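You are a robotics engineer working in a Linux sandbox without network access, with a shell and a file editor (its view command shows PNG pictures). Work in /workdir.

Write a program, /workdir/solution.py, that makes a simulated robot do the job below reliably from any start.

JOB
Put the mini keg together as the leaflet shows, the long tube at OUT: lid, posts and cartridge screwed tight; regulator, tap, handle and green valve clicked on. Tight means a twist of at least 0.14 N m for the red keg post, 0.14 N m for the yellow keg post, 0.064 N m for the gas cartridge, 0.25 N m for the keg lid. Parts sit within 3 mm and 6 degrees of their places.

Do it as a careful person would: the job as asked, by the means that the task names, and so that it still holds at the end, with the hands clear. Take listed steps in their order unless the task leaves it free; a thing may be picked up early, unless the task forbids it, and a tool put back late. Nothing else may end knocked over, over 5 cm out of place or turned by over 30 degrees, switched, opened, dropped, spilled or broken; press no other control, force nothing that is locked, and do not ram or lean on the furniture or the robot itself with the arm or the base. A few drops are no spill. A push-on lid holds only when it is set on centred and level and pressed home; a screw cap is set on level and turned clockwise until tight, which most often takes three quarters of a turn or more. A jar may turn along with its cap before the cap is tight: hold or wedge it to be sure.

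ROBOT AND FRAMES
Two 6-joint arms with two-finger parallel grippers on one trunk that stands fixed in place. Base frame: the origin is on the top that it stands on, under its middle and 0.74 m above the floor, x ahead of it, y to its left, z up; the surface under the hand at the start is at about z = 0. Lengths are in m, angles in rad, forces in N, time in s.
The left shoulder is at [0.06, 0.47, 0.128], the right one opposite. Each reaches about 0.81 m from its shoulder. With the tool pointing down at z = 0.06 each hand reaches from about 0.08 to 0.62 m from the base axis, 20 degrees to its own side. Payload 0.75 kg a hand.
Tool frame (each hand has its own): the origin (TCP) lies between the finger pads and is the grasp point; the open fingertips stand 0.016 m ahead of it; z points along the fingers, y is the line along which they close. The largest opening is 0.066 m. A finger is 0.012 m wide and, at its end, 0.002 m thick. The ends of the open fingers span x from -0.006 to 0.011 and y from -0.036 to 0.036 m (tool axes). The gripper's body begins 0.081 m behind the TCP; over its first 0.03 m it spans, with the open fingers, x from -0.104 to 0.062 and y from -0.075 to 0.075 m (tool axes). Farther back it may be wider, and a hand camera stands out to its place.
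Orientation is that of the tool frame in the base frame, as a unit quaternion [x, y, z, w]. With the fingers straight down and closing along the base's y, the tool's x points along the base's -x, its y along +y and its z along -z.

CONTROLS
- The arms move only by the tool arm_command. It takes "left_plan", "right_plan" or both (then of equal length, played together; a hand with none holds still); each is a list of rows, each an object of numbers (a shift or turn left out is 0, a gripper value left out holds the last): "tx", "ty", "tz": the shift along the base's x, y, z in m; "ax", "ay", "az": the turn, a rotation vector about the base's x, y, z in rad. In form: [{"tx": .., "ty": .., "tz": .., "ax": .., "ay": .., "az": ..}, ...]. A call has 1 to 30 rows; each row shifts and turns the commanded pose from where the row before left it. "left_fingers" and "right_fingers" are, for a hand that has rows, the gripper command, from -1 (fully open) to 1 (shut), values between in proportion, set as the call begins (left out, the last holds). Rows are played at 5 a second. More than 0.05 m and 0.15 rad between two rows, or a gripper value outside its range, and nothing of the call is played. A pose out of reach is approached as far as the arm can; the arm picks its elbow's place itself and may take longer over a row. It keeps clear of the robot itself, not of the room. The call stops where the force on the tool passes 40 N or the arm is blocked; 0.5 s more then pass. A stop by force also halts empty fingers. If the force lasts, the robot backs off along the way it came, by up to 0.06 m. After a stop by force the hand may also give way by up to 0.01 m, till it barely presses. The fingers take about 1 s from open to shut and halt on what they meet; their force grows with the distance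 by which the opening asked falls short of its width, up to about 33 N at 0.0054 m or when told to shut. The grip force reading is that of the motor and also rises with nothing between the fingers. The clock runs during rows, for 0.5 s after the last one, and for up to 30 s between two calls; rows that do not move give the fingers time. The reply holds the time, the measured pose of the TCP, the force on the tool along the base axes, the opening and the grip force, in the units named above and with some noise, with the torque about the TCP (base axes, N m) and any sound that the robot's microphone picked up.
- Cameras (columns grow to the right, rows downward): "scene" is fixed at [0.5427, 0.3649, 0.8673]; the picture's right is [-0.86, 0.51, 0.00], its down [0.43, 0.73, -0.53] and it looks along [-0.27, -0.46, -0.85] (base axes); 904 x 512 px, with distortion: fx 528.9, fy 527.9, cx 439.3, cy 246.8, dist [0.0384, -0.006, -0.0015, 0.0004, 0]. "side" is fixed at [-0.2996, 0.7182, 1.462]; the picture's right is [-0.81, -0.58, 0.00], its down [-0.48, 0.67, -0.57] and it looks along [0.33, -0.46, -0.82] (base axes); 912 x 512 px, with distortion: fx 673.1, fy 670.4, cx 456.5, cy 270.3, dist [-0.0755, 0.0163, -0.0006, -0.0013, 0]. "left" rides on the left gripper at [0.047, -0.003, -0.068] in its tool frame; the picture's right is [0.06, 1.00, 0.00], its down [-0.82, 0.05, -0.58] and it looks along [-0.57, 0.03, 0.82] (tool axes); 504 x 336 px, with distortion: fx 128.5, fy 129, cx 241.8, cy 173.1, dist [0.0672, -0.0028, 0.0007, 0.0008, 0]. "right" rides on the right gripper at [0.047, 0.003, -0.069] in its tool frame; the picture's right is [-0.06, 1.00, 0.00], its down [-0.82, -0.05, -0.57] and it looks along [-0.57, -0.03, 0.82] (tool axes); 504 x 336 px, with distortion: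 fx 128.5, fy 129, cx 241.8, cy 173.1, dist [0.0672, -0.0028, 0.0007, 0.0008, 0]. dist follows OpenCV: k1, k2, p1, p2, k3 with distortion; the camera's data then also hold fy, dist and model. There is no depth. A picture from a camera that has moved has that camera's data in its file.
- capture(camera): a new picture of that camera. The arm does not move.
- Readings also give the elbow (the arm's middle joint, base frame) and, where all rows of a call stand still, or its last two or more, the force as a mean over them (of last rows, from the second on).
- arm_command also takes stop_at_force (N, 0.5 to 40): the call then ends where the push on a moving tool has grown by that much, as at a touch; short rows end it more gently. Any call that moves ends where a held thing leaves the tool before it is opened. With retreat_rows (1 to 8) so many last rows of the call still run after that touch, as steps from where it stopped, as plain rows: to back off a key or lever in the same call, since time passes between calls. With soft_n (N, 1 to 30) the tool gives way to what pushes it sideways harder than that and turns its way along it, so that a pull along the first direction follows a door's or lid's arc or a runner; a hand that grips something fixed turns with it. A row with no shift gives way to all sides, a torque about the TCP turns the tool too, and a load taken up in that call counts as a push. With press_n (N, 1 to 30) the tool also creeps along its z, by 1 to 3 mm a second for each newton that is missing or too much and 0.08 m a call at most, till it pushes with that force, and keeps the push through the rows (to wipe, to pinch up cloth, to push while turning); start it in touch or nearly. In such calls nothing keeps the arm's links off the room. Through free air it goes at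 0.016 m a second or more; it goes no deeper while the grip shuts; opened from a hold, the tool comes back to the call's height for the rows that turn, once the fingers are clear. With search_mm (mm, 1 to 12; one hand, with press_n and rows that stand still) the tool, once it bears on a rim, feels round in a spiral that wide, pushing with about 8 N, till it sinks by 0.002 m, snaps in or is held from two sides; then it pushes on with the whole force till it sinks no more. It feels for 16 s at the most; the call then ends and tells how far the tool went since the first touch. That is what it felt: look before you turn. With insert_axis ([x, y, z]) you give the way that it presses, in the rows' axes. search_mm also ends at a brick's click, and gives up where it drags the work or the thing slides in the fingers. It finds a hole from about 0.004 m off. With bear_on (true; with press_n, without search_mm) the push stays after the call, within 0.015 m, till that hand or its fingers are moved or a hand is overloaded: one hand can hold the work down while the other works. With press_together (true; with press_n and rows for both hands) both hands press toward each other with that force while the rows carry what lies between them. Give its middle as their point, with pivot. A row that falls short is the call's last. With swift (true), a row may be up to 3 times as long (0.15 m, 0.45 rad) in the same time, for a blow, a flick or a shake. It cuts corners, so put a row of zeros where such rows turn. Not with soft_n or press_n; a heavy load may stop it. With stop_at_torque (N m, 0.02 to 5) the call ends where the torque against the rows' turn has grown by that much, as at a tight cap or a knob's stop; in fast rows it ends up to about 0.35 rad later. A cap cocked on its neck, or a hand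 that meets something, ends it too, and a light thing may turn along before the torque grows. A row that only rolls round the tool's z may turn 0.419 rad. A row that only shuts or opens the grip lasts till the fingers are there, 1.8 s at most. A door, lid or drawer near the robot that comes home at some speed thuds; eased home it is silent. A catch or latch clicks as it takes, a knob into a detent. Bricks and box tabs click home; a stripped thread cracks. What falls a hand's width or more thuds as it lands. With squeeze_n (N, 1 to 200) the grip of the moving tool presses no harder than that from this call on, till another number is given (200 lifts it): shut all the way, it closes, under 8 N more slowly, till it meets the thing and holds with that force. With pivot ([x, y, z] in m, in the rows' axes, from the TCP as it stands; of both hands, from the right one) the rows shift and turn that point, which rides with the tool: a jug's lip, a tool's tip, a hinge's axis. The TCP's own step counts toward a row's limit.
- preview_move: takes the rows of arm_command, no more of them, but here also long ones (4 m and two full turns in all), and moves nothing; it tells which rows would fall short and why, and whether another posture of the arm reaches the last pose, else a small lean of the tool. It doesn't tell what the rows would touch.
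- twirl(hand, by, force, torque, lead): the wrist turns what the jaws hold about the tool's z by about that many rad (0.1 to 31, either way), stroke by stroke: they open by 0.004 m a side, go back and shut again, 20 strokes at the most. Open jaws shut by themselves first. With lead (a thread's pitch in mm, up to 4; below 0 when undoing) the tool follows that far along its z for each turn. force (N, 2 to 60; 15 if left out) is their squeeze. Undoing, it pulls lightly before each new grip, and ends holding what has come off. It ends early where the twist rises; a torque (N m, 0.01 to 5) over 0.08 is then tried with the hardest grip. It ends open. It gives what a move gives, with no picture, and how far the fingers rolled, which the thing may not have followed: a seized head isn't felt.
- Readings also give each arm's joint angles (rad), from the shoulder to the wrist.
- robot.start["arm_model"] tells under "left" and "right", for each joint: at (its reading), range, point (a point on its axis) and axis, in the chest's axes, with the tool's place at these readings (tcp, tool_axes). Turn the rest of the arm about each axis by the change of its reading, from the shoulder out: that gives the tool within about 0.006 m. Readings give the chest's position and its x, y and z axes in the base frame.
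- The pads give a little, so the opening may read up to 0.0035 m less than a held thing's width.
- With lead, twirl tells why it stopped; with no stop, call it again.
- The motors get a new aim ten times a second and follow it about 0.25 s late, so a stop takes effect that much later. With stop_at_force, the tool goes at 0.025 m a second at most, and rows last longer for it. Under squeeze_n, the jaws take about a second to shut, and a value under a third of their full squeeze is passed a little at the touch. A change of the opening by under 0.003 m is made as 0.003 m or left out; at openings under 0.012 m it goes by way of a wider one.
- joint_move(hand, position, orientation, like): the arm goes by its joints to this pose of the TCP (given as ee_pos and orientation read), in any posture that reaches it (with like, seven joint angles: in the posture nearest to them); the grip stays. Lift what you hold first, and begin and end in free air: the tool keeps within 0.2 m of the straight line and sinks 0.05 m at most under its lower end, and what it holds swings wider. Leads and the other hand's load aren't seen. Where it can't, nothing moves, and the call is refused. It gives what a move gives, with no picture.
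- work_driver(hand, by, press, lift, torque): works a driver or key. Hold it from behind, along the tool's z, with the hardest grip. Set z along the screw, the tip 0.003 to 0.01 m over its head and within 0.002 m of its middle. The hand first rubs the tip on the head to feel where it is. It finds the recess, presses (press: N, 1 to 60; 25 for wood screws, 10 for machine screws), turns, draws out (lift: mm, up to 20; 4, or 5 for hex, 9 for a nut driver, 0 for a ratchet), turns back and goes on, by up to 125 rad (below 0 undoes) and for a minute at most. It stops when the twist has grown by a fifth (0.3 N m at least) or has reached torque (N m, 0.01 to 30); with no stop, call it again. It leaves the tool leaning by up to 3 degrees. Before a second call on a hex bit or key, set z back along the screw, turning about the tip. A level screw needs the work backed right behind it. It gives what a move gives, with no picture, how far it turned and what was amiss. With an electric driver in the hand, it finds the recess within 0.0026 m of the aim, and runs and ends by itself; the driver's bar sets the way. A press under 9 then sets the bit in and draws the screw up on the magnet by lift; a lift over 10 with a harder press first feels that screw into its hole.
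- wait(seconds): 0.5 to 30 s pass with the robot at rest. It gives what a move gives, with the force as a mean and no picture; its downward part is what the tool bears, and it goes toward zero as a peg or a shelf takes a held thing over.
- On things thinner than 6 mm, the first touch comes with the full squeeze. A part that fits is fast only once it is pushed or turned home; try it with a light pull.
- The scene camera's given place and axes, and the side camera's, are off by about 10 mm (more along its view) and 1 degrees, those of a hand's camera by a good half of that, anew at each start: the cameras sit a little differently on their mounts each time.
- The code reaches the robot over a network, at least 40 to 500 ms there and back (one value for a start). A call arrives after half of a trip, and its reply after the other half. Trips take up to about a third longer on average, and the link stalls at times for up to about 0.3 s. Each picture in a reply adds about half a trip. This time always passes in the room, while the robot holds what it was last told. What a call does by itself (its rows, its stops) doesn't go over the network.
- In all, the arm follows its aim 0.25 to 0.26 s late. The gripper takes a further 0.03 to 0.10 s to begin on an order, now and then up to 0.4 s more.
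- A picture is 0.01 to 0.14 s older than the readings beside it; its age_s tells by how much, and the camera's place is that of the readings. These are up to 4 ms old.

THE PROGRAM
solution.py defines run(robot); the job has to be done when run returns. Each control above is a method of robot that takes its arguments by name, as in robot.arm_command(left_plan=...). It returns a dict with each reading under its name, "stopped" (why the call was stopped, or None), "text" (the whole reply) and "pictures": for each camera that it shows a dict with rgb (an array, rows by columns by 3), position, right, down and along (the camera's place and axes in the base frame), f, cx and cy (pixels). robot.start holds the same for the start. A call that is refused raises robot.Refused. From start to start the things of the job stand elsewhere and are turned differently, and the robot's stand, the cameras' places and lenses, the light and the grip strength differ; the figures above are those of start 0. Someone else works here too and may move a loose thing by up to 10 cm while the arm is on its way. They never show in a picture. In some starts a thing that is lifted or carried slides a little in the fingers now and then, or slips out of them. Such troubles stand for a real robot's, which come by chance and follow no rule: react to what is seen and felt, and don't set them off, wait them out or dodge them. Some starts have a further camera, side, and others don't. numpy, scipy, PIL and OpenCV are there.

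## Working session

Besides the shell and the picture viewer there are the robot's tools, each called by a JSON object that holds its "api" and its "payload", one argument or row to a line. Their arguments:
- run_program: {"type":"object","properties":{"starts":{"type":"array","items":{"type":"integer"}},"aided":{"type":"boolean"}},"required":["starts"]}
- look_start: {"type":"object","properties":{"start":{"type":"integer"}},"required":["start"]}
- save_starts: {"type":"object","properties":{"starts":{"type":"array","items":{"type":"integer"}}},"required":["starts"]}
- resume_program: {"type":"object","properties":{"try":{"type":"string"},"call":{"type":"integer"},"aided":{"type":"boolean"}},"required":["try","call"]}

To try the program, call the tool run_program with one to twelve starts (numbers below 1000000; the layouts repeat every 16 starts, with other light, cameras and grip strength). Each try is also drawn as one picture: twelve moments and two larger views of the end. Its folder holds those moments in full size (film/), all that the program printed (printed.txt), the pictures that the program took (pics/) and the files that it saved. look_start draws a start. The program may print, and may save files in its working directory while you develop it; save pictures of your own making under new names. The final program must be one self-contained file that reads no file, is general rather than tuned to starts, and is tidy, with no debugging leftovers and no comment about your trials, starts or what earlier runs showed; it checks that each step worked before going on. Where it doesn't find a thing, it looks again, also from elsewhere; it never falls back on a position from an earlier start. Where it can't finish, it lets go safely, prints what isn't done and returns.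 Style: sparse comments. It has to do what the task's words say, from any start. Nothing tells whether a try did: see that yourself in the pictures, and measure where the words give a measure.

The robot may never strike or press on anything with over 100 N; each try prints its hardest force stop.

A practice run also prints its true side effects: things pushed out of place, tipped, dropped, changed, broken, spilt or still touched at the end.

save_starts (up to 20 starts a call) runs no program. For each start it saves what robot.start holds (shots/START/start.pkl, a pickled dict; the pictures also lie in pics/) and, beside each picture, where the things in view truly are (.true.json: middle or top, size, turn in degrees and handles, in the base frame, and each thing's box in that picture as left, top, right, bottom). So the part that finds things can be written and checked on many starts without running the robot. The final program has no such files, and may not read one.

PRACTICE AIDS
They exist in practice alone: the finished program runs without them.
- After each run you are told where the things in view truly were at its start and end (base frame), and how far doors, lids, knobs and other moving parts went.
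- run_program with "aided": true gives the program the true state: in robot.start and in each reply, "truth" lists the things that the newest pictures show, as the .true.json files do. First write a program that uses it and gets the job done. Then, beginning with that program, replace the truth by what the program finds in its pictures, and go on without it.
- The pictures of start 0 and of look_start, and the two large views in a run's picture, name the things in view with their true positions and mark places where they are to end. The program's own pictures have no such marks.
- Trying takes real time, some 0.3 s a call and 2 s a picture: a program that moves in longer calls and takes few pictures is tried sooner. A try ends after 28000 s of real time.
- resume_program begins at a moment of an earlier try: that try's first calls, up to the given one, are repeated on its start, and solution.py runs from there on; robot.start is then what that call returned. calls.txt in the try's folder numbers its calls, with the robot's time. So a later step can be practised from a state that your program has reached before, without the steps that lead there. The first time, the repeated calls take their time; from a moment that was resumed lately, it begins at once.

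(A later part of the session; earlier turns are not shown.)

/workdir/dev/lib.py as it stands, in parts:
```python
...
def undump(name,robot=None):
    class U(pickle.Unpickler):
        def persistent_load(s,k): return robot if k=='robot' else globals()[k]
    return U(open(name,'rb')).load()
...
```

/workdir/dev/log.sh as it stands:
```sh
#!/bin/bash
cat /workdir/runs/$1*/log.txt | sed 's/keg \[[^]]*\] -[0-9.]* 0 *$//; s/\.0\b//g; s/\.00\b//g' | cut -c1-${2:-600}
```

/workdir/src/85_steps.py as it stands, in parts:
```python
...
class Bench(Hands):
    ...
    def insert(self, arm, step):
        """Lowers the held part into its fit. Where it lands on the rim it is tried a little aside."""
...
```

{"api": "run_program", "payload": {
  "starts": [56,57,58,59],
  "aided": true
}}

```text
start 56: the program ran to its end; ended at 965 s after 486 calls; force stops 0; side effects: none; picture: runs/041_start56/film.png
truly, at the start (base frame, m): mini keg middle [0.298, -0.06, 0.063], turned -90.0 degrees; short dip tube middle [0.382, 0.251, 0.018], turned 178.0 degrees; long dip tube middle [0.398, 0.204, 0.057], turned -90.0 degrees; poppet valve middle [0.455, 0.159, 0.013], turned -173.0 degrees; poppet valve middle [0.22, 0.249, 0.013], turned -154.0 degrees; lid gasket middle [0.111, -0.182, 0.003], turned 105.0 degrees; keg lid middle [0.402, -0.304, 0.007], turned -91.0 degrees; relief valve middle [0.42, -0.031, 0.009], turned 125.0 degrees; red keg post middle [0.33, 0.116, 0.013], turned -22.0 degrees; yellow keg post middle [0.175, -0.091, 0.013], turned 109.0 degrees; gas regulator middle [0.279, 0.265, 0.014], turned 32.0 degrees; tap coupler middle [0.401, -0.401, 0.01], turned -153.0 degrees; tap handle middle [0.234, -0.264, 0.011], turned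 -38.0 degrees; gas cartridge middle [0.132, 0.214, 0.009], turned 161.0 degrees; cartridge block middle [0.218, 0.15, 0.015], turned -90.0 degrees; tube block middle [0.398, 0.15, 0.011], turned -90.0 degrees
truly, at the end (base frame, m): mini keg middle [0.298, -0.06, 0.063], turned -90.0 degrees; short dip tube middle [0.298, -0.002, 0.108], turned 137.0 degrees; long dip tube middle [0.301, 0.184, 0.053], turned -96.0 degrees; poppet valve middle [0.455, 0.159, 0.013], turned -173.0 degrees; poppet valve middle [0.22, 0.249, 0.013], turned -154.0 degrees; lid gasket middle [0.298, -0.061, 0.115], turned -165.0 degrees; keg lid middle [0.298, -0.06, 0.125], turned -74.0 degrees; relief valve middle [0.298, -0.06, 0.136], turned 149.0 degrees; red keg post middle [0.33, 0.116, 0.013], turned -22.0 degrees; yellow keg post middle [0.175, -0.091, 0.013], turned 109.0 degrees; gas regulator middle [0.279, 0.265, 0.014], turned 32.0 degrees; tap coupler middle [0.401, -0.401, 0.01], turned -153.0 degrees; tap handle middle [0.234, -0.264, 0.011], turned -38.0 degrees; gas cartridge middle [0.132, 0.214, 0.009], turned 161.0 degrees; white lead middle [0.329, 0.384, 0.003]; white plug middle [0.309, 0.481, 0.006], turned 180.0 degrees
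  [stop] 289 arm_command stopped in row 6 (right hand): the torque grew by the amount asked; the commanded pose is now the measured one
  [stop] 314 arm_command stopped in row 3 (right hand): it sank and bears again, or is held from two sides; the commanded pose is now the measured one
Stopped: the keg is not where it was. Not done: long tube, poppet, poppet, red post, yellow post, regulator, tap, cartridge, handle

start 57: the program ran to its end; ended at 2042 s after 1167 calls; force stops 0; side effects: none; picture: runs/041_start57/film.png
truly, at the start (base frame, m): mini keg middle [0.346, -0.119, 0.063], turned -94.0 degrees; short dip tube middle [0.581, 0.184, 0.018], turned -46.0 degrees; long dip tube middle [0.407, 0.16, 0.057], turned -83.0 degrees; poppet valve middle [0.465, 0.015, 0.013], turned 80.0 degrees; poppet valve middle [0.489, 0.092, 0.013], turned 123.0 degrees; lid gasket middle [0.187, -0.392, 0.003], turned -43.0 degrees; keg lid middle [0.357, -0.401, 0.007], turned 29.0 degrees; relief valve middle [0.172, -0.233, 0.009], turned 41.0 degrees; red keg post middle [0.333, 0.022, 0.013], turned -84.0 degrees; yellow keg post middle [0.128, -0.176, 0.013], turned -39.0 degrees; gas regulator middle [0.186, -0.081, 0.014], turned -7.0 degrees; tap coupler middle [0.455, -0.466, 0.01], turned -3.0 degrees; tap handle middle [0.496, -0.144, 0.011], turned -32.0 degrees; gas cartridge middle [0.115, 0.087, 0.009], turned -164.0 degrees; pear brew jar middle [0.482, 0.532, 0.061], turned -90.0 degrees; white plug middle [0.399, 0.431, 0.006], turned -180.0 degrees
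truly, at the end (base frame, m): mini keg middle [0.345, -0.121, 0.063], turned -95.0 degrees; short dip tube middle [0.35, -0.063, 0.108], turned -99.0 degrees; long dip tube middle [0.34, -0.179, 0.073], turned -24.0 degrees; poppet valve middle [0.34, -0.179, 0.132], turned 70.0 degrees; poppet valve middle [0.35, -0.063, 0.132], turned 73.0 degrees; lid gasket middle [0.345, -0.122, 0.115], turned -38.0 degrees; keg lid middle [0.345, -0.121, 0.125], turned 42.0 degrees; relief valve middle [0.345, -0.121, 0.136], turned -126.0 degrees; red keg post middle [0.35, -0.063, 0.129], turned 123.0 degrees; yellow keg post middle [0.34, -0.179, 0.129], turned -50.0 degrees; gas regulator middle [0.347, -0.063, 0.152], turned -95.0 degrees; tap coupler middle [0.323, -0.177, 0.149], turned -97.0 degrees; tap handle middle [0.34, -0.179, 0.183], turned -73.0 degrees; gas cartridge middle [0.35, -0.063, 0.191], turned 143.0 degrees; white plug middle [0.359, 0.431, 0.006], turned -180.0 degrees; white plug middle [0.399, 0.431, 0.006], turned -180.0 degrees
  [stop] 341 arm_command stopped in row 1 (right hand): the force on the tool changed by as much as was asked; the commanded pose now lies on the row's line, as far along as the tool got
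  [stop] 359 arm_command stopped in row 1 (right hand): the force on the tool changed by as much as was asked; the commanded pose now lies on the row's line, as far along as the tool got
  [stop] 398 arm_command stopped in row 3 (right hand): it sank and bears again, or is held from two sides; the commanded pose is now the measured one
  [stop] 858 arm_command stopped in row 4 (right hand): the torque grew by the amount asked; the commanded pose is now the measured one
  [stop] 1114 arm_command stopped in row 4 (right hand): the held thing left the tool; the commanded pose is now the measured one

start 58: the program ran to its end; ended at 1471 s after 837 calls; force stops 0; side effects: none; picture: runs/041_start58/film.png
truly, at the start (base frame, m): mini keg middle [0.414, -0.109, 0.063], turned -166.0 degrees; short dip tube middle [0.461, 0.139, 0.018], turned 143.0 degrees; long dip tube middle [0.422, 0.167, 0.057], turned -84.0 degrees; poppet valve middle [0.212, 0.024, 0.013], turned -109.0 degrees; poppet valve middle [0.521, 0.205, 0.013], turned 97.0 degrees; lid gasket middle [0.136, -0.211, 0.003], turned -19.0 degrees; keg lid middle [0.387, -0.28, 0.007], turned -95.0 degrees; relief valve middle [0.518, 0.054, 0.009], turned 97.0 degrees; red keg post middle [0.234, -0.023, 0.013], turned -170.0 degrees; yellow keg post middle [0.243, -0.176, 0.013], turned -149.0 degrees; gas regulator middle [0.15, -0.11, 0.014], turned -83.0 degrees; tap coupler middle [0.382, -0.42, 0.01], turned -51.0 degrees; tap handle middle [0.243, -0.362, 0.011], turned -40.0 degrees; gas cartridge middle [0.175, 0.091, 0.009], turned -77.0 degrees; pear brew jar middle [0.482, 0.532, 0.061], turned -90.0 degrees; white plug middle [0.399, 0.431, 0.006], turned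 -180.0 degrees
truly, at the end (base frame, m): mini keg middle [0.414, -0.108, 0.063], turned -166.0 degrees; short dip tube middle [0.477, -0.076, 0.117], turned 113.0 degrees; long dip tube middle [0.358, -0.122, 0.073], turned -31.0 degrees; poppet valve middle [0.345, -0.125, 0.125], turned -31.0 degrees; poppet valve middle [0.483, -0.11, 0.117], turned 36.0 degrees; lid gasket middle [0.413, -0.109, 0.115], turned -154.0 degrees; keg lid middle [0.414, -0.108, 0.125], turned -61.0 degrees; relief valve middle [0.414, -0.109, 0.137], turned 150.0 degrees; red keg post middle [0.442, -0.072, 0.124], turned -104.0 degrees; yellow keg post middle [0.243, -0.176, 0.013], turned -149.0 degrees; gas regulator middle [0.15, -0.11, 0.014], turned -83.0 degrees; tap coupler middle [0.382, -0.42, 0.01], turned -51.0 degrees; tap handle middle [0.155, -0.305, 0.011], turned 103.0 degrees; gas cartridge middle [0.175, 0.091, 0.009], turned -77.0 degrees; white plug middle [0.358, 0.425, 0.006], turned 174.0 degrees; white plug middle [0.399, 0.434, 0.006], turned -179.0 degrees
  [stop] 241 arm_command stopped in row 5 (right hand): the held thing left the tool; the commanded pose is now the measured one
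  [stop] 336 arm_command stopped in row 5 (right hand): the torque grew by the amount asked; the commanded pose is now the measured one
  [stop] 384 arm_command stopped in row 1 (left hand): the force on the tool changed by as much as was asked; the commanded pose now lies on the row's line, as far along as the tool got
  [stop] 401 arm_command stopped in row 3 (left hand): it sank and bears again, or is held from two sides; the commanded pose is now the measured one
Stopped: the red post is not where it was. Not done: red post, yellow post, regulator, tap, cartridge, handle

start 59: the program ran to its end; ended at 645 s after 344 calls; force stops 0; side effects: none; picture: runs/041_start59/film.png
truly, at the start (base frame, m): mini keg middle [0.241, -0.024, 0.063], turned -88.0 degrees; short dip tube middle [0.437, 0.281, 0.018], turned -116.0 degrees; long dip tube middle [0.425, 0.147, 0.057], turned -82.0 degrees; poppet valve middle [0.221, 0.209, 0.013], turned -86.0 degrees; poppet valve middle [0.205, -0.158, 0.013], turned -30.0 degrees; lid gasket middle [0.473, -0.394, 0.003], turned 156.0 degrees; keg lid middle [0.316, -0.223, 0.007], turned 72.0 degrees; relief valve middle [0.46, -0.277, 0.009], turned 141.0 degrees; red keg post middle [0.281, 0.166, 0.013], turned 104.0 degrees; yellow keg post middle [0.338, -0.153, 0.017], turned -104.0 degrees; gas regulator middle [0.406, 0.22, 0.014], turned 36.0 degrees; tap coupler middle [0.108, -0.259, 0.01], turned 141.0 degrees; tap handle middle [0.444, -0.136, 0.011], turned 176.0 degrees; gas cartridge middle [0.179, 0.153, 0.036], turned -101.0 degrees; tube block middle [0.432, 0.094, 0.011], turned -82.0 degrees; keg leaflet middle [0.587, -0.06, 0.133], turned -90.0 degrees
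truly, at the end (base frame, m): mini keg middle [0.241, -0.024, 0.063], turned -88.0 degrees; short dip tube middle [0.437, 0.281, 0.018], turned -116.0 degrees; long dip tube middle [0.425, 0.147, 0.057], turned -82.0 degrees; poppet valve middle [0.221, 0.209, 0.013], turned -86.0 degrees; poppet valve middle [0.205, -0.158, 0.013], turned -30.0 degrees; lid gasket middle [0.242, -0.024, 0.115], turned -85.0 degrees; keg lid middle [0.316, -0.223, 0.007], turned 72.0 degrees; relief valve middle [0.46, -0.277, 0.009], turned 141.0 degrees; red keg post middle [0.281, 0.166, 0.013], turned 104.0 degrees; yellow keg post middle [0.338, -0.153, 0.017], turned -104.0 degrees; gas regulator middle [0.406, 0.22, 0.014], turned 36.0 degrees; tap coupler middle [0.108, -0.259, 0.01], turned 141.0 degrees; tap handle middle [0.444, -0.136, 0.011], turned 176.0 degrees; gas cartridge middle [0.179, 0.153, 0.036], turned -101.0 degrees; white lead middle [0.329, 0.384, 0.003]; white plug middle [0.309, 0.481, 0.006], turned 180.0 degrees
Stopped: the lid is not where it was. Not done: lid, green valve, short tube, long tube, poppet, poppet, red post, yellow post, regulator, tap, cartridge, handle
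```

```bash
cd /workdir; bash dev/log.sh 041_start56 220 | awk '$1>=314' | cut -c1-200 | head -120
```

```text
 314 HEARD snap
 314 felt : [-0.0004, -0.0002, -0.006] chest position: [0.0002, 0, 0
 314 try 0 0 settled [-0.1 0.1 0.9] at [0.5 -0.5 0.8] mouth 6.50 [0.3 -1.4 0.2]
 316 press 10 [1.2 6 11.7]
 321 keg 0.65 190 [-0.2 -0.2 -0.4 -2.6 -5.2 10.6]
 321 sits green valve 0.81 0.75 30 [-0.2 -0.2 -0.3 1.8 -8.4 0.1]
 321 TRUTH green valve [0 0 136] yaw 149 tilt 1 
 321 SAVED 3 t 655.90
 321 ==== short tube left cost 0.04 lean 15 depth 8 at [0 0 35] yaw 60
 324 fit 0.77 [0.4 -1.1 -1.8 0.3 -0.2 -0]
 326 fit 0.71 [0.2 0.2 0.2 0.4 0.1 0.1]
 328 fit 0.69 [-0 0.2 0.3 0.5 -0.2 -0]
 333 close [0.3 -1 0.7 -3.5 -0.4 0.1]
 334 shut 12.30 14 33.40
 336 load 0.52 [-0.4 -0 -0.2 -2.3 1.6 0.6] slid 0.54 [-0.6 -0 0.1 -1.7 5.1 0.6] 12.30
 338 load 0.50 [-0.2 -0.1 -0.3 1.3 5.2 -0.4] slid 0.44 [-1 -0.1 0.2 -0.1 325.9 -19.3] 12.30
 338 keg 0.61 240 [-0.6 -0.2 0.1 -3.2 -1.2 1.9]
 340 load 0.47 [-0.5 -0.1 0.1 5.5 -0.8 -1.5] slid 0.47 [-1.2 -0.2 1.1 7.9 10.5 -3] 12.30
 340 keg 0.66 225 [0.1 0.5 0.2 -3.3 -0.7 1.6]
 346 try 0 0 settled [1.5 -0 0.5] at [-0.5 0.6 23.4] mouth 34 [0.7 -1 4.4]
 351 keg 0.61 277 [-0.3 0.4 0.1 -3.6 -1 1]
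 351 sits short tube 0.36 0.32 36 [-0.1 -0.2 0.3 5.5 -3.9 0.1]
 351 TRUTH short tube [-58 0 108] yaw 137 tilt 0 
 351 SAVED 4 t 702.60
 351 ==== long tube left cost 0.82 lean 45 depth 8 at [0 -0 105] yaw 150
 353 fit 0.69 [-1 -0.3 -0.9 -0.6 -1.6 -0.2]
 355 fit 0.70 [0.8 0.4 0.6 -0.3 -0.4 0.1]
 357 fit 0.69 [0.5 0.3 0.5 -0.3 -1 -1.4]
 362 close [0.2 0.7 0 2.7 -1.2 -6.5]
 363 shut 12.40 14 33.10
 365 load 0.72 [-0 -0.1 -0.5 -1.7 -8.1 1.6] slid 0.73 [-0.1 -0.2 -1.6 -1.9 -10.4 1.6] 12.40
 367 load 0.67 [0.2 -0.1 -0.4 -1.6 -7.4 1.4] slid 0.73 [3.3 -0.1 -3.5 -2.1 -49.5 0.4] 12.40
 367 keg 0.57 43 [0.9 1.1 -0.3 4.5 1.5 5.9]
 367 TROUBLE the keg is not where it was
 372 keg 0.58 263 [0.2 0.2 0.6 0.7 -3.7 -6.6]
 374 load 0.65 [0.2 -0.1 -0.5 -1.7 -7.3 1.5] slid 0.70 [3.3 -0.1 -3.4 -2.3 -50.4 0.3] 12.40
 374 keg 0.56 43 [0.5 0.5 -0.1 4.7 1.7 7.6]
 374 TROUBLE the keg is not where it was
 379 load 0.74 [-0.3 -0 -0.7 -1.4 -5.8 1.3] slid 0.76 [1.1 -0 -3 -2.1 -26.7 1] 12.40
 384 keg 0.56 260 [-0.7 0.3 -0.3 0.6 0.7 3.9]
 390 look long tube [301.2 180.1 55.3] 0.78 [301.5 180.4 54.5] 1 err [2, -3, 2] tilt 0
 390 ==== long tube left cost 0.78 lean 45 depth 8 at [0 -0 105] yaw 180
 392 fit 0.66 [-0.4 0.2 -0.3 -0.5 1 -0.2]
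 394 fit 0.67 [0.1 0 -0.1 -0.8 0.1 0]
 397 close [0.1 -0.4 -0.1 -0.2 3.1 -3.4]
 398 shut 11.60 14 33
 400 load 0.69 [0 -0 -0.6 -1 -3.6 0.9] slid 0.69 [-0.3 -0.1 -3.6 -0.8 -8.1 0.7] 11.60
 402 load 0.65 [0.1 -0.1 -0.5 -1.2 -2 1.2] slid 0.71 [1.7 -0.1 -3.3 -1 -26.1 0.5] 11.60
 402 keg 0.58 43 [0.6 0.2 0 4.8 1 3.2]
 402 TROUBLE the keg is not where it was
 409 keg 0.58 267 [0.3 -0.3 0.3 0.7 -2.5 -4.8]
 411 load 0.64 [0.1 -0.1 -0.6 -1 -0.5 0.9] slid 0.69 [1.7 -0.1 -3.6 -1 -25.9 0.5] 11.60
 411 keg 0.61 45 [0.6 0.3 -0.1 3.3 1 -0.4]
 411 TROUBLE the keg is not where it was
 416 load 0.69 [0.1 -0 -0.6 -0.5 -1.7 0.5] slid 0.69 [-0.3 -0.1 -3.6 -0.5 -5.6 0.4] 11.60
 421 keg 0.55 266 [-0.8 0.3 -0.4 0.7 1.2 5.6]
 427 look long tube [301.2 180.2 54.8] 0.79 [301.7 180.7 54.6] 1 err [2, -2, 2] tilt 0
 427 ==== long tube left cost 0.78 lean 45 depth 8 at [0 -0 105] yaw 180
 429 fit 0.67 [0.1 0.3 -0.4 -1.2 0.3 0.1]
 431 fit 0.67 [-0.1 -0.1 0.2 -0.5 0.2 -0]
 436 close [0.9 -0.6 0.9 -1.4 0.3 -2]
 437 shut 11.60 14 33.10
 439 load 0.69 [-0.3 -0 -0.8 -5.6 -1.2 5.3] slid 0.69 [-0.3 -0.1 -3.4 -5.7 -8.3 4.8] 11.60
 441 load 0.65 [0.2 -0.1 -0.5 -5 -3.3 4.7] slid 0.73 [3.3 -0 -4 -6 -46.2 1.9] 11.60
 441 keg 0.58 42 [1 0 0.1 4 1.1 1.1]
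 441 TROUBLE the keg is not where it was
 446 keg 0.57 273 [0.4 -0.6 0.3 0.5 -3.8 -6.1]
 448 load 0.64 [0.2 -0 -0.4 -4.2 -3.2 4] slid 0.73 [1.3 -0.1 -0.3 -0.7 58 8.2] 11.60
 448 keg 0.56 43 [0.5 0.2 -0.1 4 1.3 6.4]
 448 TROUBLE the keg is not where it was
 453 load 0.72 [-0 -0 -0.7 -5.5 -3.5 5.2] slid 0.72 [-0.2 -0.1 -3.6 -6 -9.5 4.9] 11.60
 458 keg 0.57 261 [-0.9 0.7 -0.5 -1 -2.9 1.3]
 464 look long tube [301.9 179.8 54.9] 0.79 [302.4 179.9 54.5] 1 err [1, -3, 1] tilt 0
 464 ==== long tube left cost 0.78 lean 45 depth 8 at [0 -0 105] yaw 180
 466 fit 0.69 [-0.2 0.2 -0.3 -1.6 -0.7 0.2]
 468 fit 0.68 [-0 0.1 0.1 -0.6 0.2 0.2]
 472 close [-0.5 -0.3 -0.5 2.3 3.9 -0.8]
 473 shut 11.70 14 33.20
 475 load 0.68 [0.2 -0 -0.5 -3 -4.3 2.8] slid 0.70 [-0.1 -0.1 -3.6 -3.2 -9.3 2.7] 11.70
 477 load 0.65 [0.2 -0.1 -0.4 -3.4 -2.1 3.2] slid 0.67 [1.9 -0.1 -1.3 -1.2 37 2.9] 11.70
 477 keg 0.56 42 [0.6 0.3 0.2 3.8 0.2 -2]
 477 TROUBLE the keg is not where it was
 482 load 0.68 [0.2 -0 -0.6 -3 -2.8 2.8] slid 0.69 [-0.1 -0.1 -3.9 -3.2 -8.9 2.7] 11.70
```

View /workdir/runs/041_start57/film.png

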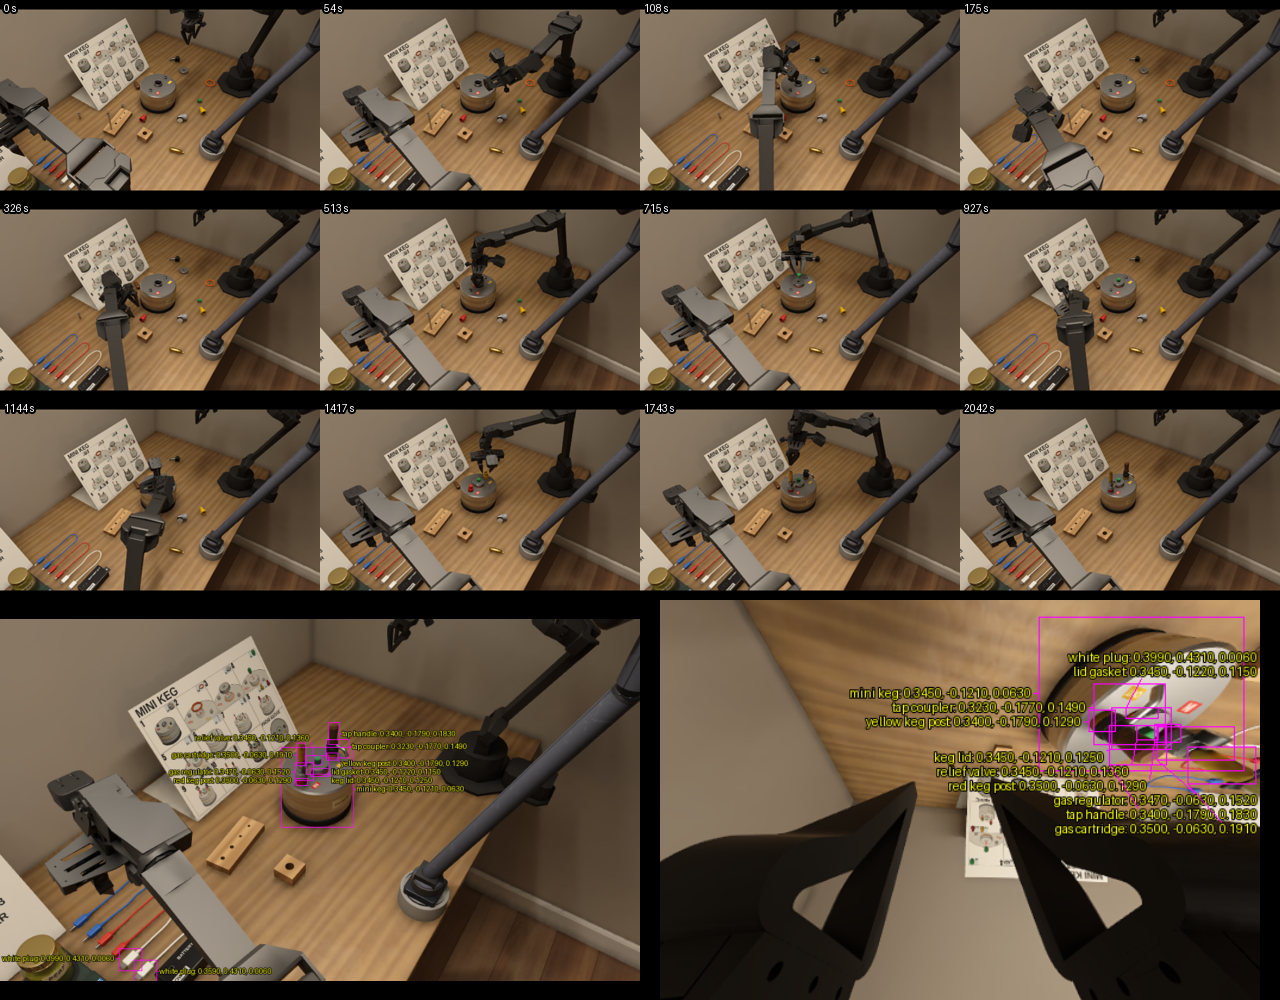

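```bash
cd /workdir; cat dev/sheet.py; ls runs/041_start56/my | tail -50 | tr '\n' ' '; python dev/sheet.py 041_start56 336 380; bash dev/log.sh 041_start59 200 | tail -70 | cut -c1-170
```

```text
import sys; sys.path.insert(0,'/workdir/dev')
from lib import *
# usage: sheet.py rundir [from [to [pattern]]]
run=glob.glob('/workdir/runs/'+sys.argv[1]+'*')[0]; a=int(sys.argv[2]) if len(sys.argv)>2 else 0; b=int(sys.argv[3]) if len(sys.argv)>3 else 99999
fs=[f for f in sorted(glob.glob(run+'/my/*'+(sys.argv[4] if len(sys.argv)>4 else '')+'*.png')) if a<=int(os.path.basename(f)[:4])<=b][:15]
if fs: montage([cv2.imread(f)[...,::-1] for f in fs],3 if len(fs)>4 else 2); print(len(fs))
0177_look.png 0180_pick.png 0182_pick.png 0184_pick.png 0191_held.png 0193_aim.png 0195_aim.png 0204_sits.png 0206_pick.png 0208_pick.png 0210_pick.png 0216_held.png 0218_aim.png 0220_aim.png 0230_sits.png 0232_pick.png 0234_pick.png 0236_pick.png 0256_pick.png 0276_pick.png 0298_pick.png 0300_pick.png 0302_pick.png 0306_held.png 0308_aim.png 0310_aim.png 0321_sits.png 0324_pick.png 0326_pick.png 0328_pick.png 0336_held.png 0338_aim.png 0340_aim.png 0351_sits.png 0353_pick.png 0355_pick.png 0357_pick.png 0365_held.png 0390_look.png 0392_pick.png 0394_pick.png 0400_held.png 0427_look.png 0429_pick.png 0431_pick.png 0439_held.png 0464_look.png 0466_pick.png 0468_pick.png 0475_held.png 8
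 156 look poppet [220.5 211.3 14.1] 0.60 [220.1 210.5 13.9] 1 err [-1, 2, 1] tilt 0
 162 look regulator [409.8 222.4 11.5] 0.55 [408.1 221.5 14] -0.15 err [2, 2, 0] tilt 99
 168 look short tube [436.7 283.7 17] 0.74 [435.4 284.2 17.6] 1 err [-2, 3, 0] tilt 0
 168 SEARCH lid
 174 look lid [467.9 337 5.2] NOTHING
 174 SEARCH cartridge
 174 SAVED 0 t 387.80
 174 ==== gasket right cost 2.18 lean 0 depth 13.50 at [16.4 16.4 4.5] yaw 210
 177 fit 0.91 [0.1 -0.4 -0.3 -1 0.3 0.1]
 179 fit 0.90 [-0.1 -0 0.1 -0.6 -0.4 0.2]
 181 fit 0.86 [-0.1 -0 0.1 -0.7 -0.2 0.2]
 185 close [-1 -0.5 0.6 -2.5 1.4 -0.4]
 186 shut 6 7.60 16.30
 188 load 0.67 [0.3 0.1 0 8 -15.5 18.3] slid 0.69 [0.5 -0 0.1 5.1 -50.2 5.3] 6
 190 load 0.67 [0.2 -0.1 0 2.8 -13 11.3] slid 0.67 [0.4 -0.2 -0 0.7 -39.5 1.9] 6
 190 keg 0.67 158 [-0 -0.2 0.2 -2.3 -4.6 8.3]
 192 load 0.66 [0.2 -0.1 0.1 3.2 -12.3 11.7] slid 0.68 [0.4 -0.2 0.1 -0.3 -35.8 1.3] 6
 192 keg 0.62 167 [-0.4 0.3 0.2 -0.4 -0.1 -0.4]
 203 pat [-0.4 0.5 1.1] [0.5 1.2 2.6]
 205 keg 0.65 227 [-0.2 0.3 0.2 -0.8 -2.1 -0.3]
 205 sits gasket 0.77 0.74 106 [0.4 -0.2 0.2 21.6 -12.5 0.2]
 205 TRUTH gasket [0 1 115] yaw -85 tilt 0 
 205 SAVED 1 t 440.20
 205 SEARCH lid
 247 look lid [472.8 336.6 7.3] NOTHING
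 253 look lid [243.7 -22 124] 0.40 [238.4 -31 137.1] 1 err [-78, 192, 130] tilt 0
 253 ==== lid right cost 0.01 lean 7.50 depth 8 at [-0 0 9] yaw 90
 256 fit 0.30 [6.2 4.2 1.4 0.3 0.3 0.1]
 258 fit 0.28 [0.7 -0.4 1.5 0.1 -0.2 -0]
 260 fit 0.27 [0.2 0.1 0.5 -0.7 0.1 -0]
 260 TROUBLE the lid is not where it was
 266 keg 0.70 347 [0.1 0 -0.4 8.8 1 -3.7]
 272 keg 0.67 957 [0.3 -1.1 0 2.5 4.8 -6.7]
 272 sits lid 0.31 0.21 312 [0.3 0.2 -0.2 -5 6.4 0.1]
 272 TRUTH lid [201.5 68 7] yaw 72 tilt 0 
 272 stroke right 1.45 300 0
 275 fit 0.34 [0.5 0.4 -0.9 -0.3 -0.1 -0]
 277 fit 0.29 [0.5 -0.4 -4.6 -0.1 0 -0]
 279 fit 0.22 [0.1 0.1 -10.5 -0.4 1.5 -0.1]
 279 TROUBLE the lid is not where it was
 285 keg 0.46 268 [0.1 0.4 -0.8 -4.5 -8.6 2.7]
 285 stroke right 1.44 300 0
 287 fit 0.36 [-0.1 -0.7 -1.6 0.1 -0 -0]
 289 fit 0.30 [0.2 0.5 -14.2 -0.5 0.5 -0.2]
 291 fit 0.26 [0 0.1 -0.7 -0.5 0.8 -0.3]
 291 TROUBLE the lid is not where it was
 297 keg 0.45 260 [-1.8 -0.8 -2.8 1.9 -10.3 -1.2]
 297 stroke right 1.45 300 0
 299 fit 0.36 [0.7 0.1 -1.3 0 -0.1 0]
 301 fit 0.32 [0 0.4 -4.3 -0 0 0]
 303 fit 0.24 [0.1 0.1 -10.4 -0.9 1.5 -0.3]
 303 TROUBLE the lid is not where it was
 309 keg 0.46 265 [-1 -0.7 -2.6 12.1 -8 -5.1]
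 309 stroke right 1.46 300 0
 311 fit 0.38 [0.9 -0.5 -15.8 -0.1 -0.3 0.1]
 313 fit 0.28 [0 0.3 -0.8 -0.5 1.1 -0]
 315 fit 0.25 [0.1 0.2 0.1 -0.4 0.3 -0.1]
 315 TROUBLE the lid is not where it was
 321 keg 0.48 267 [-0.5 0.6 -0.4 -7 -5.5 4.1]
 321 stroke right 1.45 300 0
 323 fit 0.36 [0.6 -0.1 -1.5 0 -0.1 0]
 325 fit 0.31 [0 0.3 -4.3 -0 0.2 -0]
 327 fit 0.23 [0.2 0.1 -10.2 -1 1.1 -0.1]
 327 TROUBLE the lid is not where it was
 333 keg 0.46 269 [-0.3 0.6 -0.7 -4 -9.5 1.5]
 333 stroke right 1.44 300 0
 335 fit 0.38 [-0.2 -0.3 -15.5 -0.1 -0.4 0.1]
 337 fit 0.30 [0.1 0.2 -0.8 -0.5 1.2 -0.1]
 339 fit 0.25 [0.1 0.1 -0.1 -0.4 0.7 -0.2]
 339 TROUBLE the lid is not where it was
```

View /workdir/tmp/a.png

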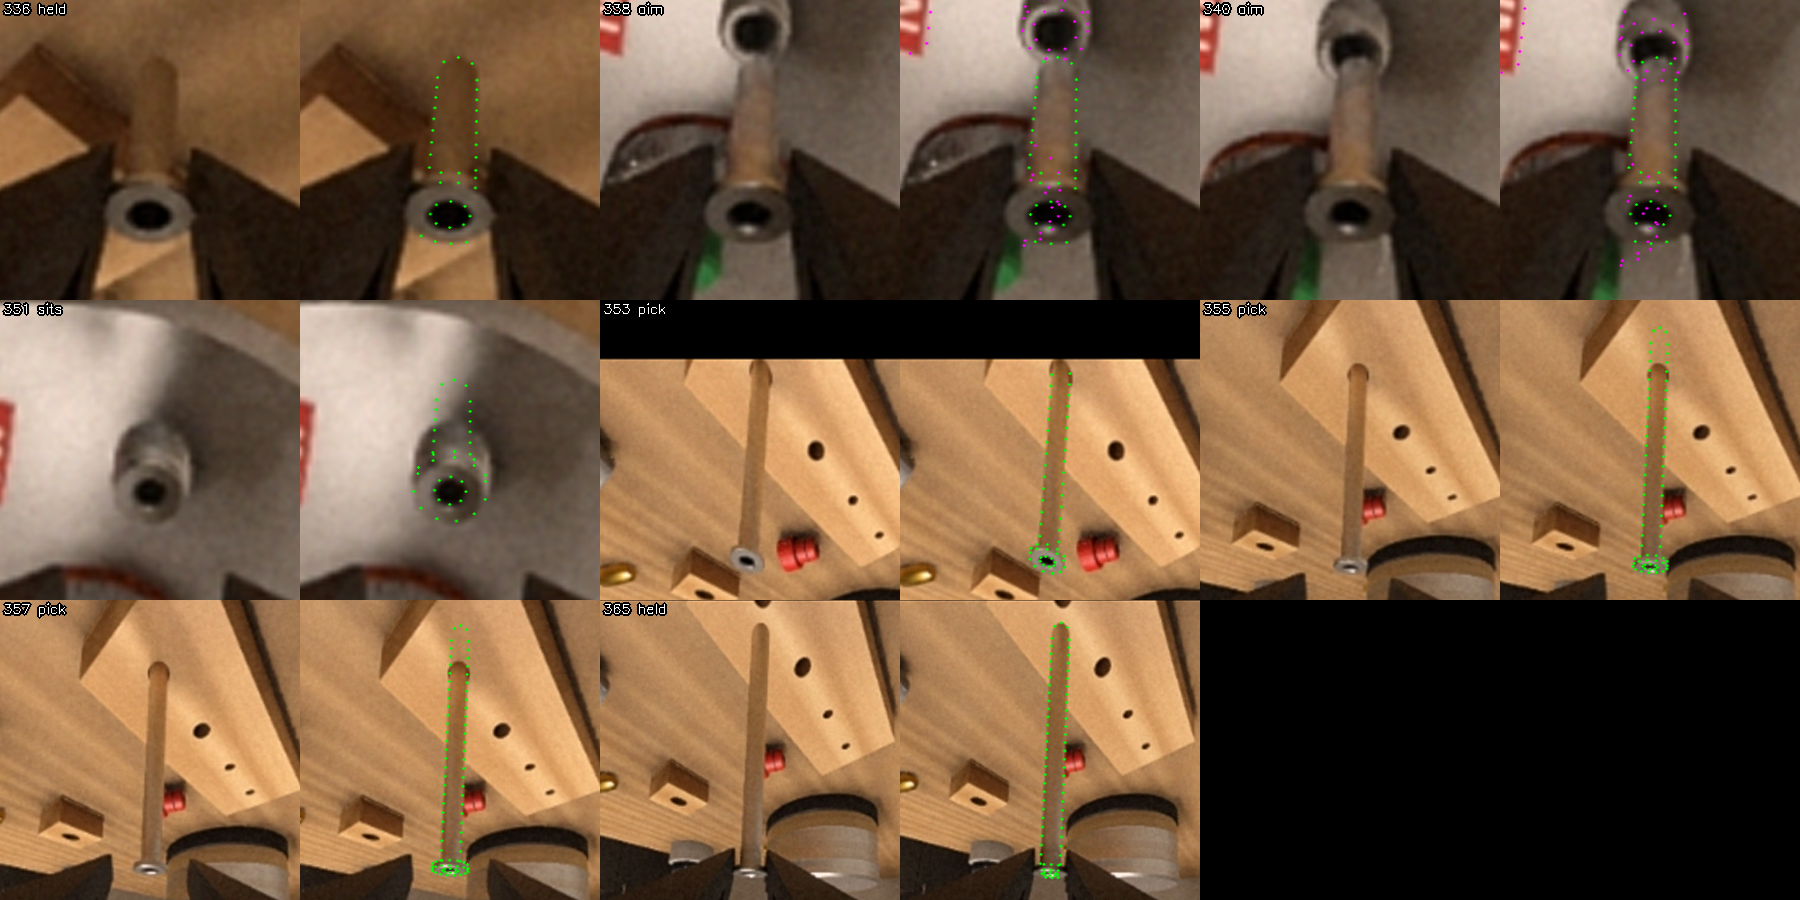

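```bash
cd /workdir; bash dev/log.sh 041_start59 200 | head -22 | cut -c1-170; cat tmp/s3.py; ls runs/041_start59/pics | head -80 | tr '\n' ' '
```

```text
  27 right calib 1.20 2.34 11 0.59
  50 left calib 1.64 3.78 22 0.52
 101 look gasket [475.8 -392.6 5] 0.90 [476.2 -392 5.1] 1 err [3, 2, 2] tilt 0
 107 look green valve [462.7 -275.9 9.7] 0.69 [463.4 -275.3 11.7] 0 err [3, 2, 3] tilt 90
 113 look tap [128.1 -260.4 16.1] 0.49 [127 -260.3 14.5] -0.14 err [19, -1, 5] tilt 98
 119 look lid [318.7 -220.8 7.1] NOTHING
 125 look poppet [206.7 -155.2 13] 0.65 [207.8 -156.2 15] 1 err [3, 2, 2] tilt 0
 131 look yellow post [339.8 -151 17.6] 0.79 [340.5 -151.6 18.5] 1 err [2, 1, 2] tilt 0
 137 look handle [446.3 -134 13.8] 0.67 [446.8 -133.9 13.9] 0.05 err [3, 2, 3] tilt 87
 144 look long tube [424.5 149.7 57.8] 0.64 [424.5 150.6 56.8] 1 err [-1, 4, 0] tilt 0
 150 look red post [279.6 168.9 13.8] 0.61 [280.2 167.7 13.5] -0 err [-1, 2, 1] tilt 90
 156 look poppet [220.5 211.3 14.1] 0.60 [220.1 210.5 13.9] 1 err [-1, 2, 1] tilt 0
 162 look regulator [409.8 222.4 11.5] 0.55 [408.1 221.5 14] -0.15 err [2, 2, 0] tilt 99
 168 look short tube [436.7 283.7 17] 0.74 [435.4 284.2 17.6] 1 err [-2, 3, 0] tilt 0
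 168 SEARCH lid
 174 look lid [467.9 337 5.2] NOTHING
 174 SEARCH cartridge
 174 SAVED 0 t 387.80
 174 ==== gasket right cost 2.18 lean 0 depth 13.50 at [16.4 16.4 4.5] yaw 210
 177 fit 0.91 [0.1 -0.4 -0.3 -1 0.3 0.1]
 179 fit 0.90 [-0.1 -0 0.1 -0.6 -0.4 0.2]
 181 fit 0.86 [-0.1 -0 0.1 -0.7 -0.2 0.2]
import sys; sys.path.insert(0,'/workdir/dev')
from lib import *
for s in sys.argv[1:]:
    S=undump(f'tmp/sv_039_start{s}.pkl'); B=S['B']; world=B.world; t0=time.time()
    world.things=[t for t in world.things if not isinstance(t.kind,Part) and not len(t.kind.holes)]
    ground=Ground(S['pics'],WORK_LOW,WORK_HIGH,keg=B.keg)
    parts = find_parts([kind for kind in PARTS if kind is not POPPET], ground, world.things)
    for kind in BLOCKS: world.things += filter(None, [find_block(kind, ground, world.things, parts)])
    world.things += [part for part in parts if part.score > 0.45]
    world.things += find_parts(B.missing(), ground, world.things, 0.2)
    out=[]
    for p in world.things[3:]:
        d=min([norm(p.middle[:2]-t['centre'][:2]) for t in S['truth'] if NAMES.get(t['name']) is p.kind]); out.append(f'{p.kind.name[:5]} {p.score:.2f}'+(f' OFF{d*1e3:.0f}' if d>(.02 if p.kind is TAP else .011) else ''))
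    print(s,round(time.time()-t0),' '.join(out),[k.name for k in B.missing()],flush=True)
000_left.json 000_left.png 000_right.json 000_right.png 000_scene.json 000_scene.png 000_side.json 000_side.png 001_right.json 001_right.png 002_left.json 002_left.png 008_right.json 008_right.png 010_right.json 010_right.png 013_right.json 013_right.png 016_right.json 016_right.png 018_right.json 018_right.png 021_right.json 021_right.png 024_right.json 024_right.png 027_right.json 027_right.png 030_right.json 030_right.png 033_right.json 033_right.png 035_right.json 035_right.png 039_left.json 039_left.png 042_left.json 042_left.png 044_left.json 044_left.png 047_left.json 047_left.png 049_left.json 049_left.png 052_left.json 052_left.png 055_left.json 055_left.png 057_left.json 057_left.png 060_left.json 060_left.png 062_left.json 062_left.png 065_left.json 065_left.png 067_right.json 067_right.png 070_right.json 070_right.png 072_right.json 072_right.png 074_right.json 074_right.png 077_right.json 077_right.png 079_right.json 079_right.png 082_right.json 082_right.png 084_right.json 084_right.png 086_right.json 086_right.png 089_right.json 089_right.png 091_right.json 091_right.png 093_left.json 093_left.png 
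```

View /workdir/runs/041_start59/film.png

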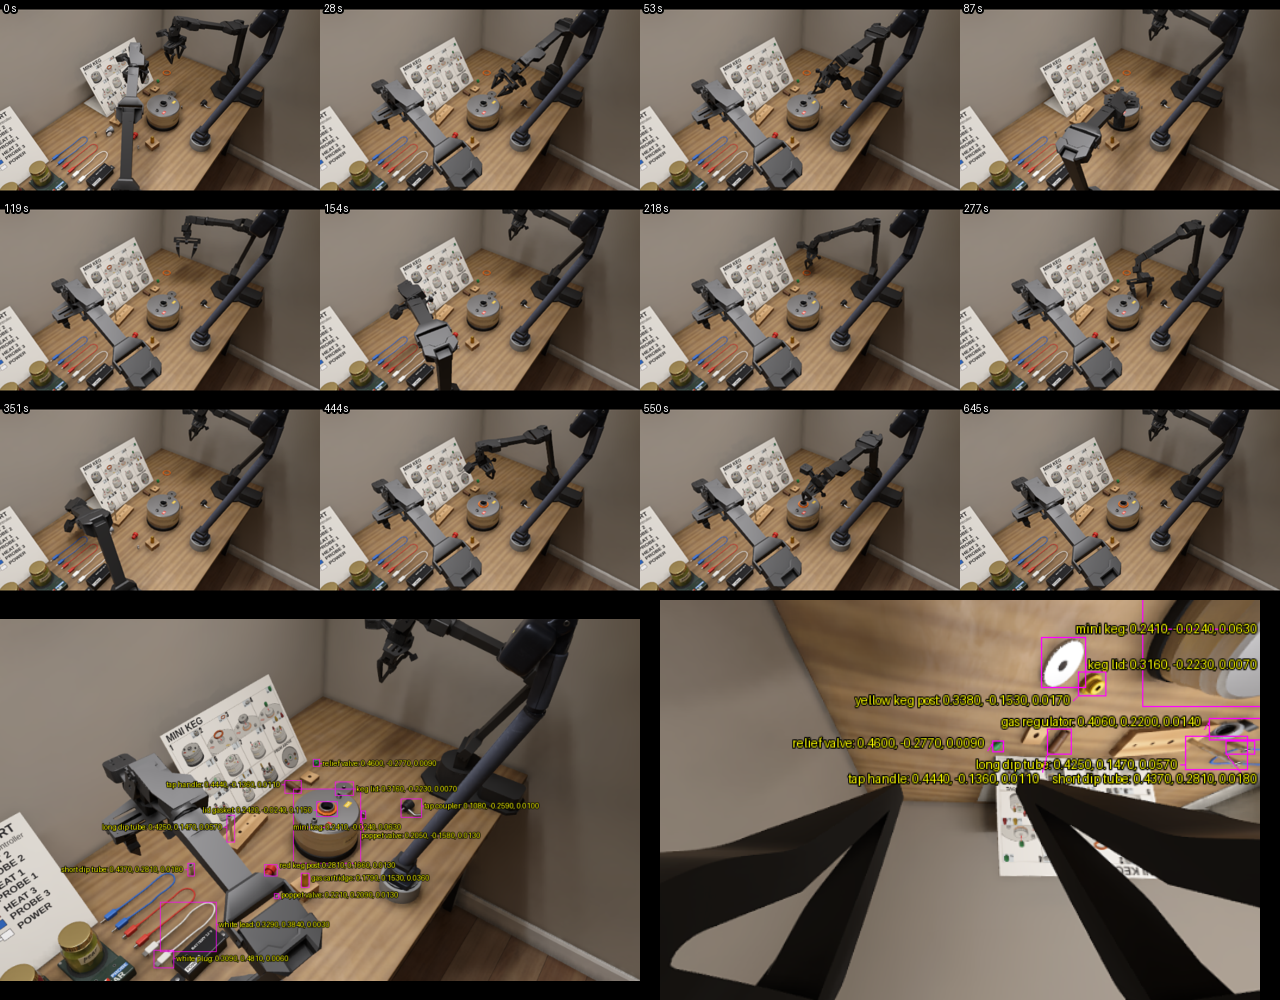

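```bash
cd /workdir; cat > tmp/w.py <<'E'
import sys; sys.path.insert(0,'/workdir/dev')
from lib import *
S=undump(glob.glob(f'runs/{sys.argv[1]}*/state{sys.argv[2]}.pkl')[0]); B=S['B']
for t in B.world.things: print(t.kind.name,np.round(t.middle*1e3),round(getattr(t,'score',0),2))
E
python tmp/w.py 041_start59 0; for s in 56 57 58; do python tmp/w.py 041_start$s 0 | grep block; done; for s in 49 50 51 52 53 55; do python tmp/w.py 039_start$s 0 | grep block| tr '\n' ' '; echo; done; cat tmp/s1.py
```

```text
stand and walls [0. 0. 0.] 0
keg [244. -22. 114.] 0
leaflet [493. -59.   9.] 0
tube block [434.  97.  23.] 0.72
cartridge block [ 434. -201.   26.] 0.3
valve block [ 319. -221.   17.] 0.44
gasket [ 476. -392.    5.] 0.9
green valve [ 463. -275.   12.] 0.69
tap [ 127. -260.   15.] 0.49
poppet [ 208. -156.   15.] 0.65
yellow post [ 340. -152.   19.] 0.79
handle [ 447. -134.   14.] 0.67
long tube [424. 151.  57.] 0.64
red post [280. 168.  14.] 0.61
poppet [220. 211.  14.] 0.6
regulator [408. 222.  14.] 0.55
short tube [435. 284.  18.] 0.74
tube block [400. 147.  24.] 0.86
cartridge block [220. 148.  31.] 0.86
valve block [ 427. -203.   17.] 0.76
tube block [411. 112.  24.] 0.87
cartridge block [265. 103.  29.] 0.88
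valve block [ 480. -244.   18.] 0.8
tube block [430. 113.  24.] 0.9
cartridge block [270. 101.  31.] 0.93
valve block [ 478. -250.   19.] 0.64
tube block [459.  68.  24.] 0.86 cartridge block [326. 114.  30.] 0.78 valve block [ 482. -299.   18.] 0.75 
tube block [404. 181.  24.] 0.82 cartridge block [222. 149.  31.] 0.87 valve block [ 431. -200.   18.] 0.7 
tube block [418.  84.  25.] 0.8 cartridge block [215. 102.  32.] 0.76 valve block [ 426. -249.   18.] 0.84 
tube block [413.   9.  25.] 0.83 cartridge block [215. 101.  32.] 0.8 valve block [ 425. -249.   18.] 0.79 
tube block [397. 146.  22.] 0.83 cartridge block [156.  53.  31.] 0.6 valve block [ 431. -199.   17.] 0.8 
tube block [412. 159.  24.] 0.89 cartridge block [218. 151.  30.] 0.89 valve block [ 432. -198.   18.] 0.81 
import sys; sys.path.insert(0,'/workdir/dev')
from lib import *
import lib
lib.note=lambda *a:None
for s in sys.argv[1:]:
    run=glob.glob(f'/workdir/runs/{s}')[0]; T=tape(run); B=undump(run+'/state0.pkl')['B']; w=B.world
    pics=[]; first=int([l for l in open(run+'/log.txt') if ' look ' in l][0].split()[0])-6
    c2=int([l for l in open(run+'/log.txt') if 'calib' in l][1].split()[0])
    for i,(n,k,r) in enumerate(T[:first]):
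        if 'clock' in r: w.reading=r
        if n=='capture' and i>c2 and T[i-1][0]=='arm_command':
            arm=[a for a in w.arms if a.side==k['camera']][0]
            p=Picture(unpack(r)['pictures'][arm.side]); p.arm,p.q,p.opening=arm,arm.q,arm.opening; arm.place_camera(p); mask_fingers(p,p.tool,p.opening); pics.append(p)
    dump(dict(B=B,pics=pics,truth=[t for n,k,r in T[:first] for t in r.get('truth',[])]),f'tmp/sv_{s}.pkl'); print(s,len(pics))
```

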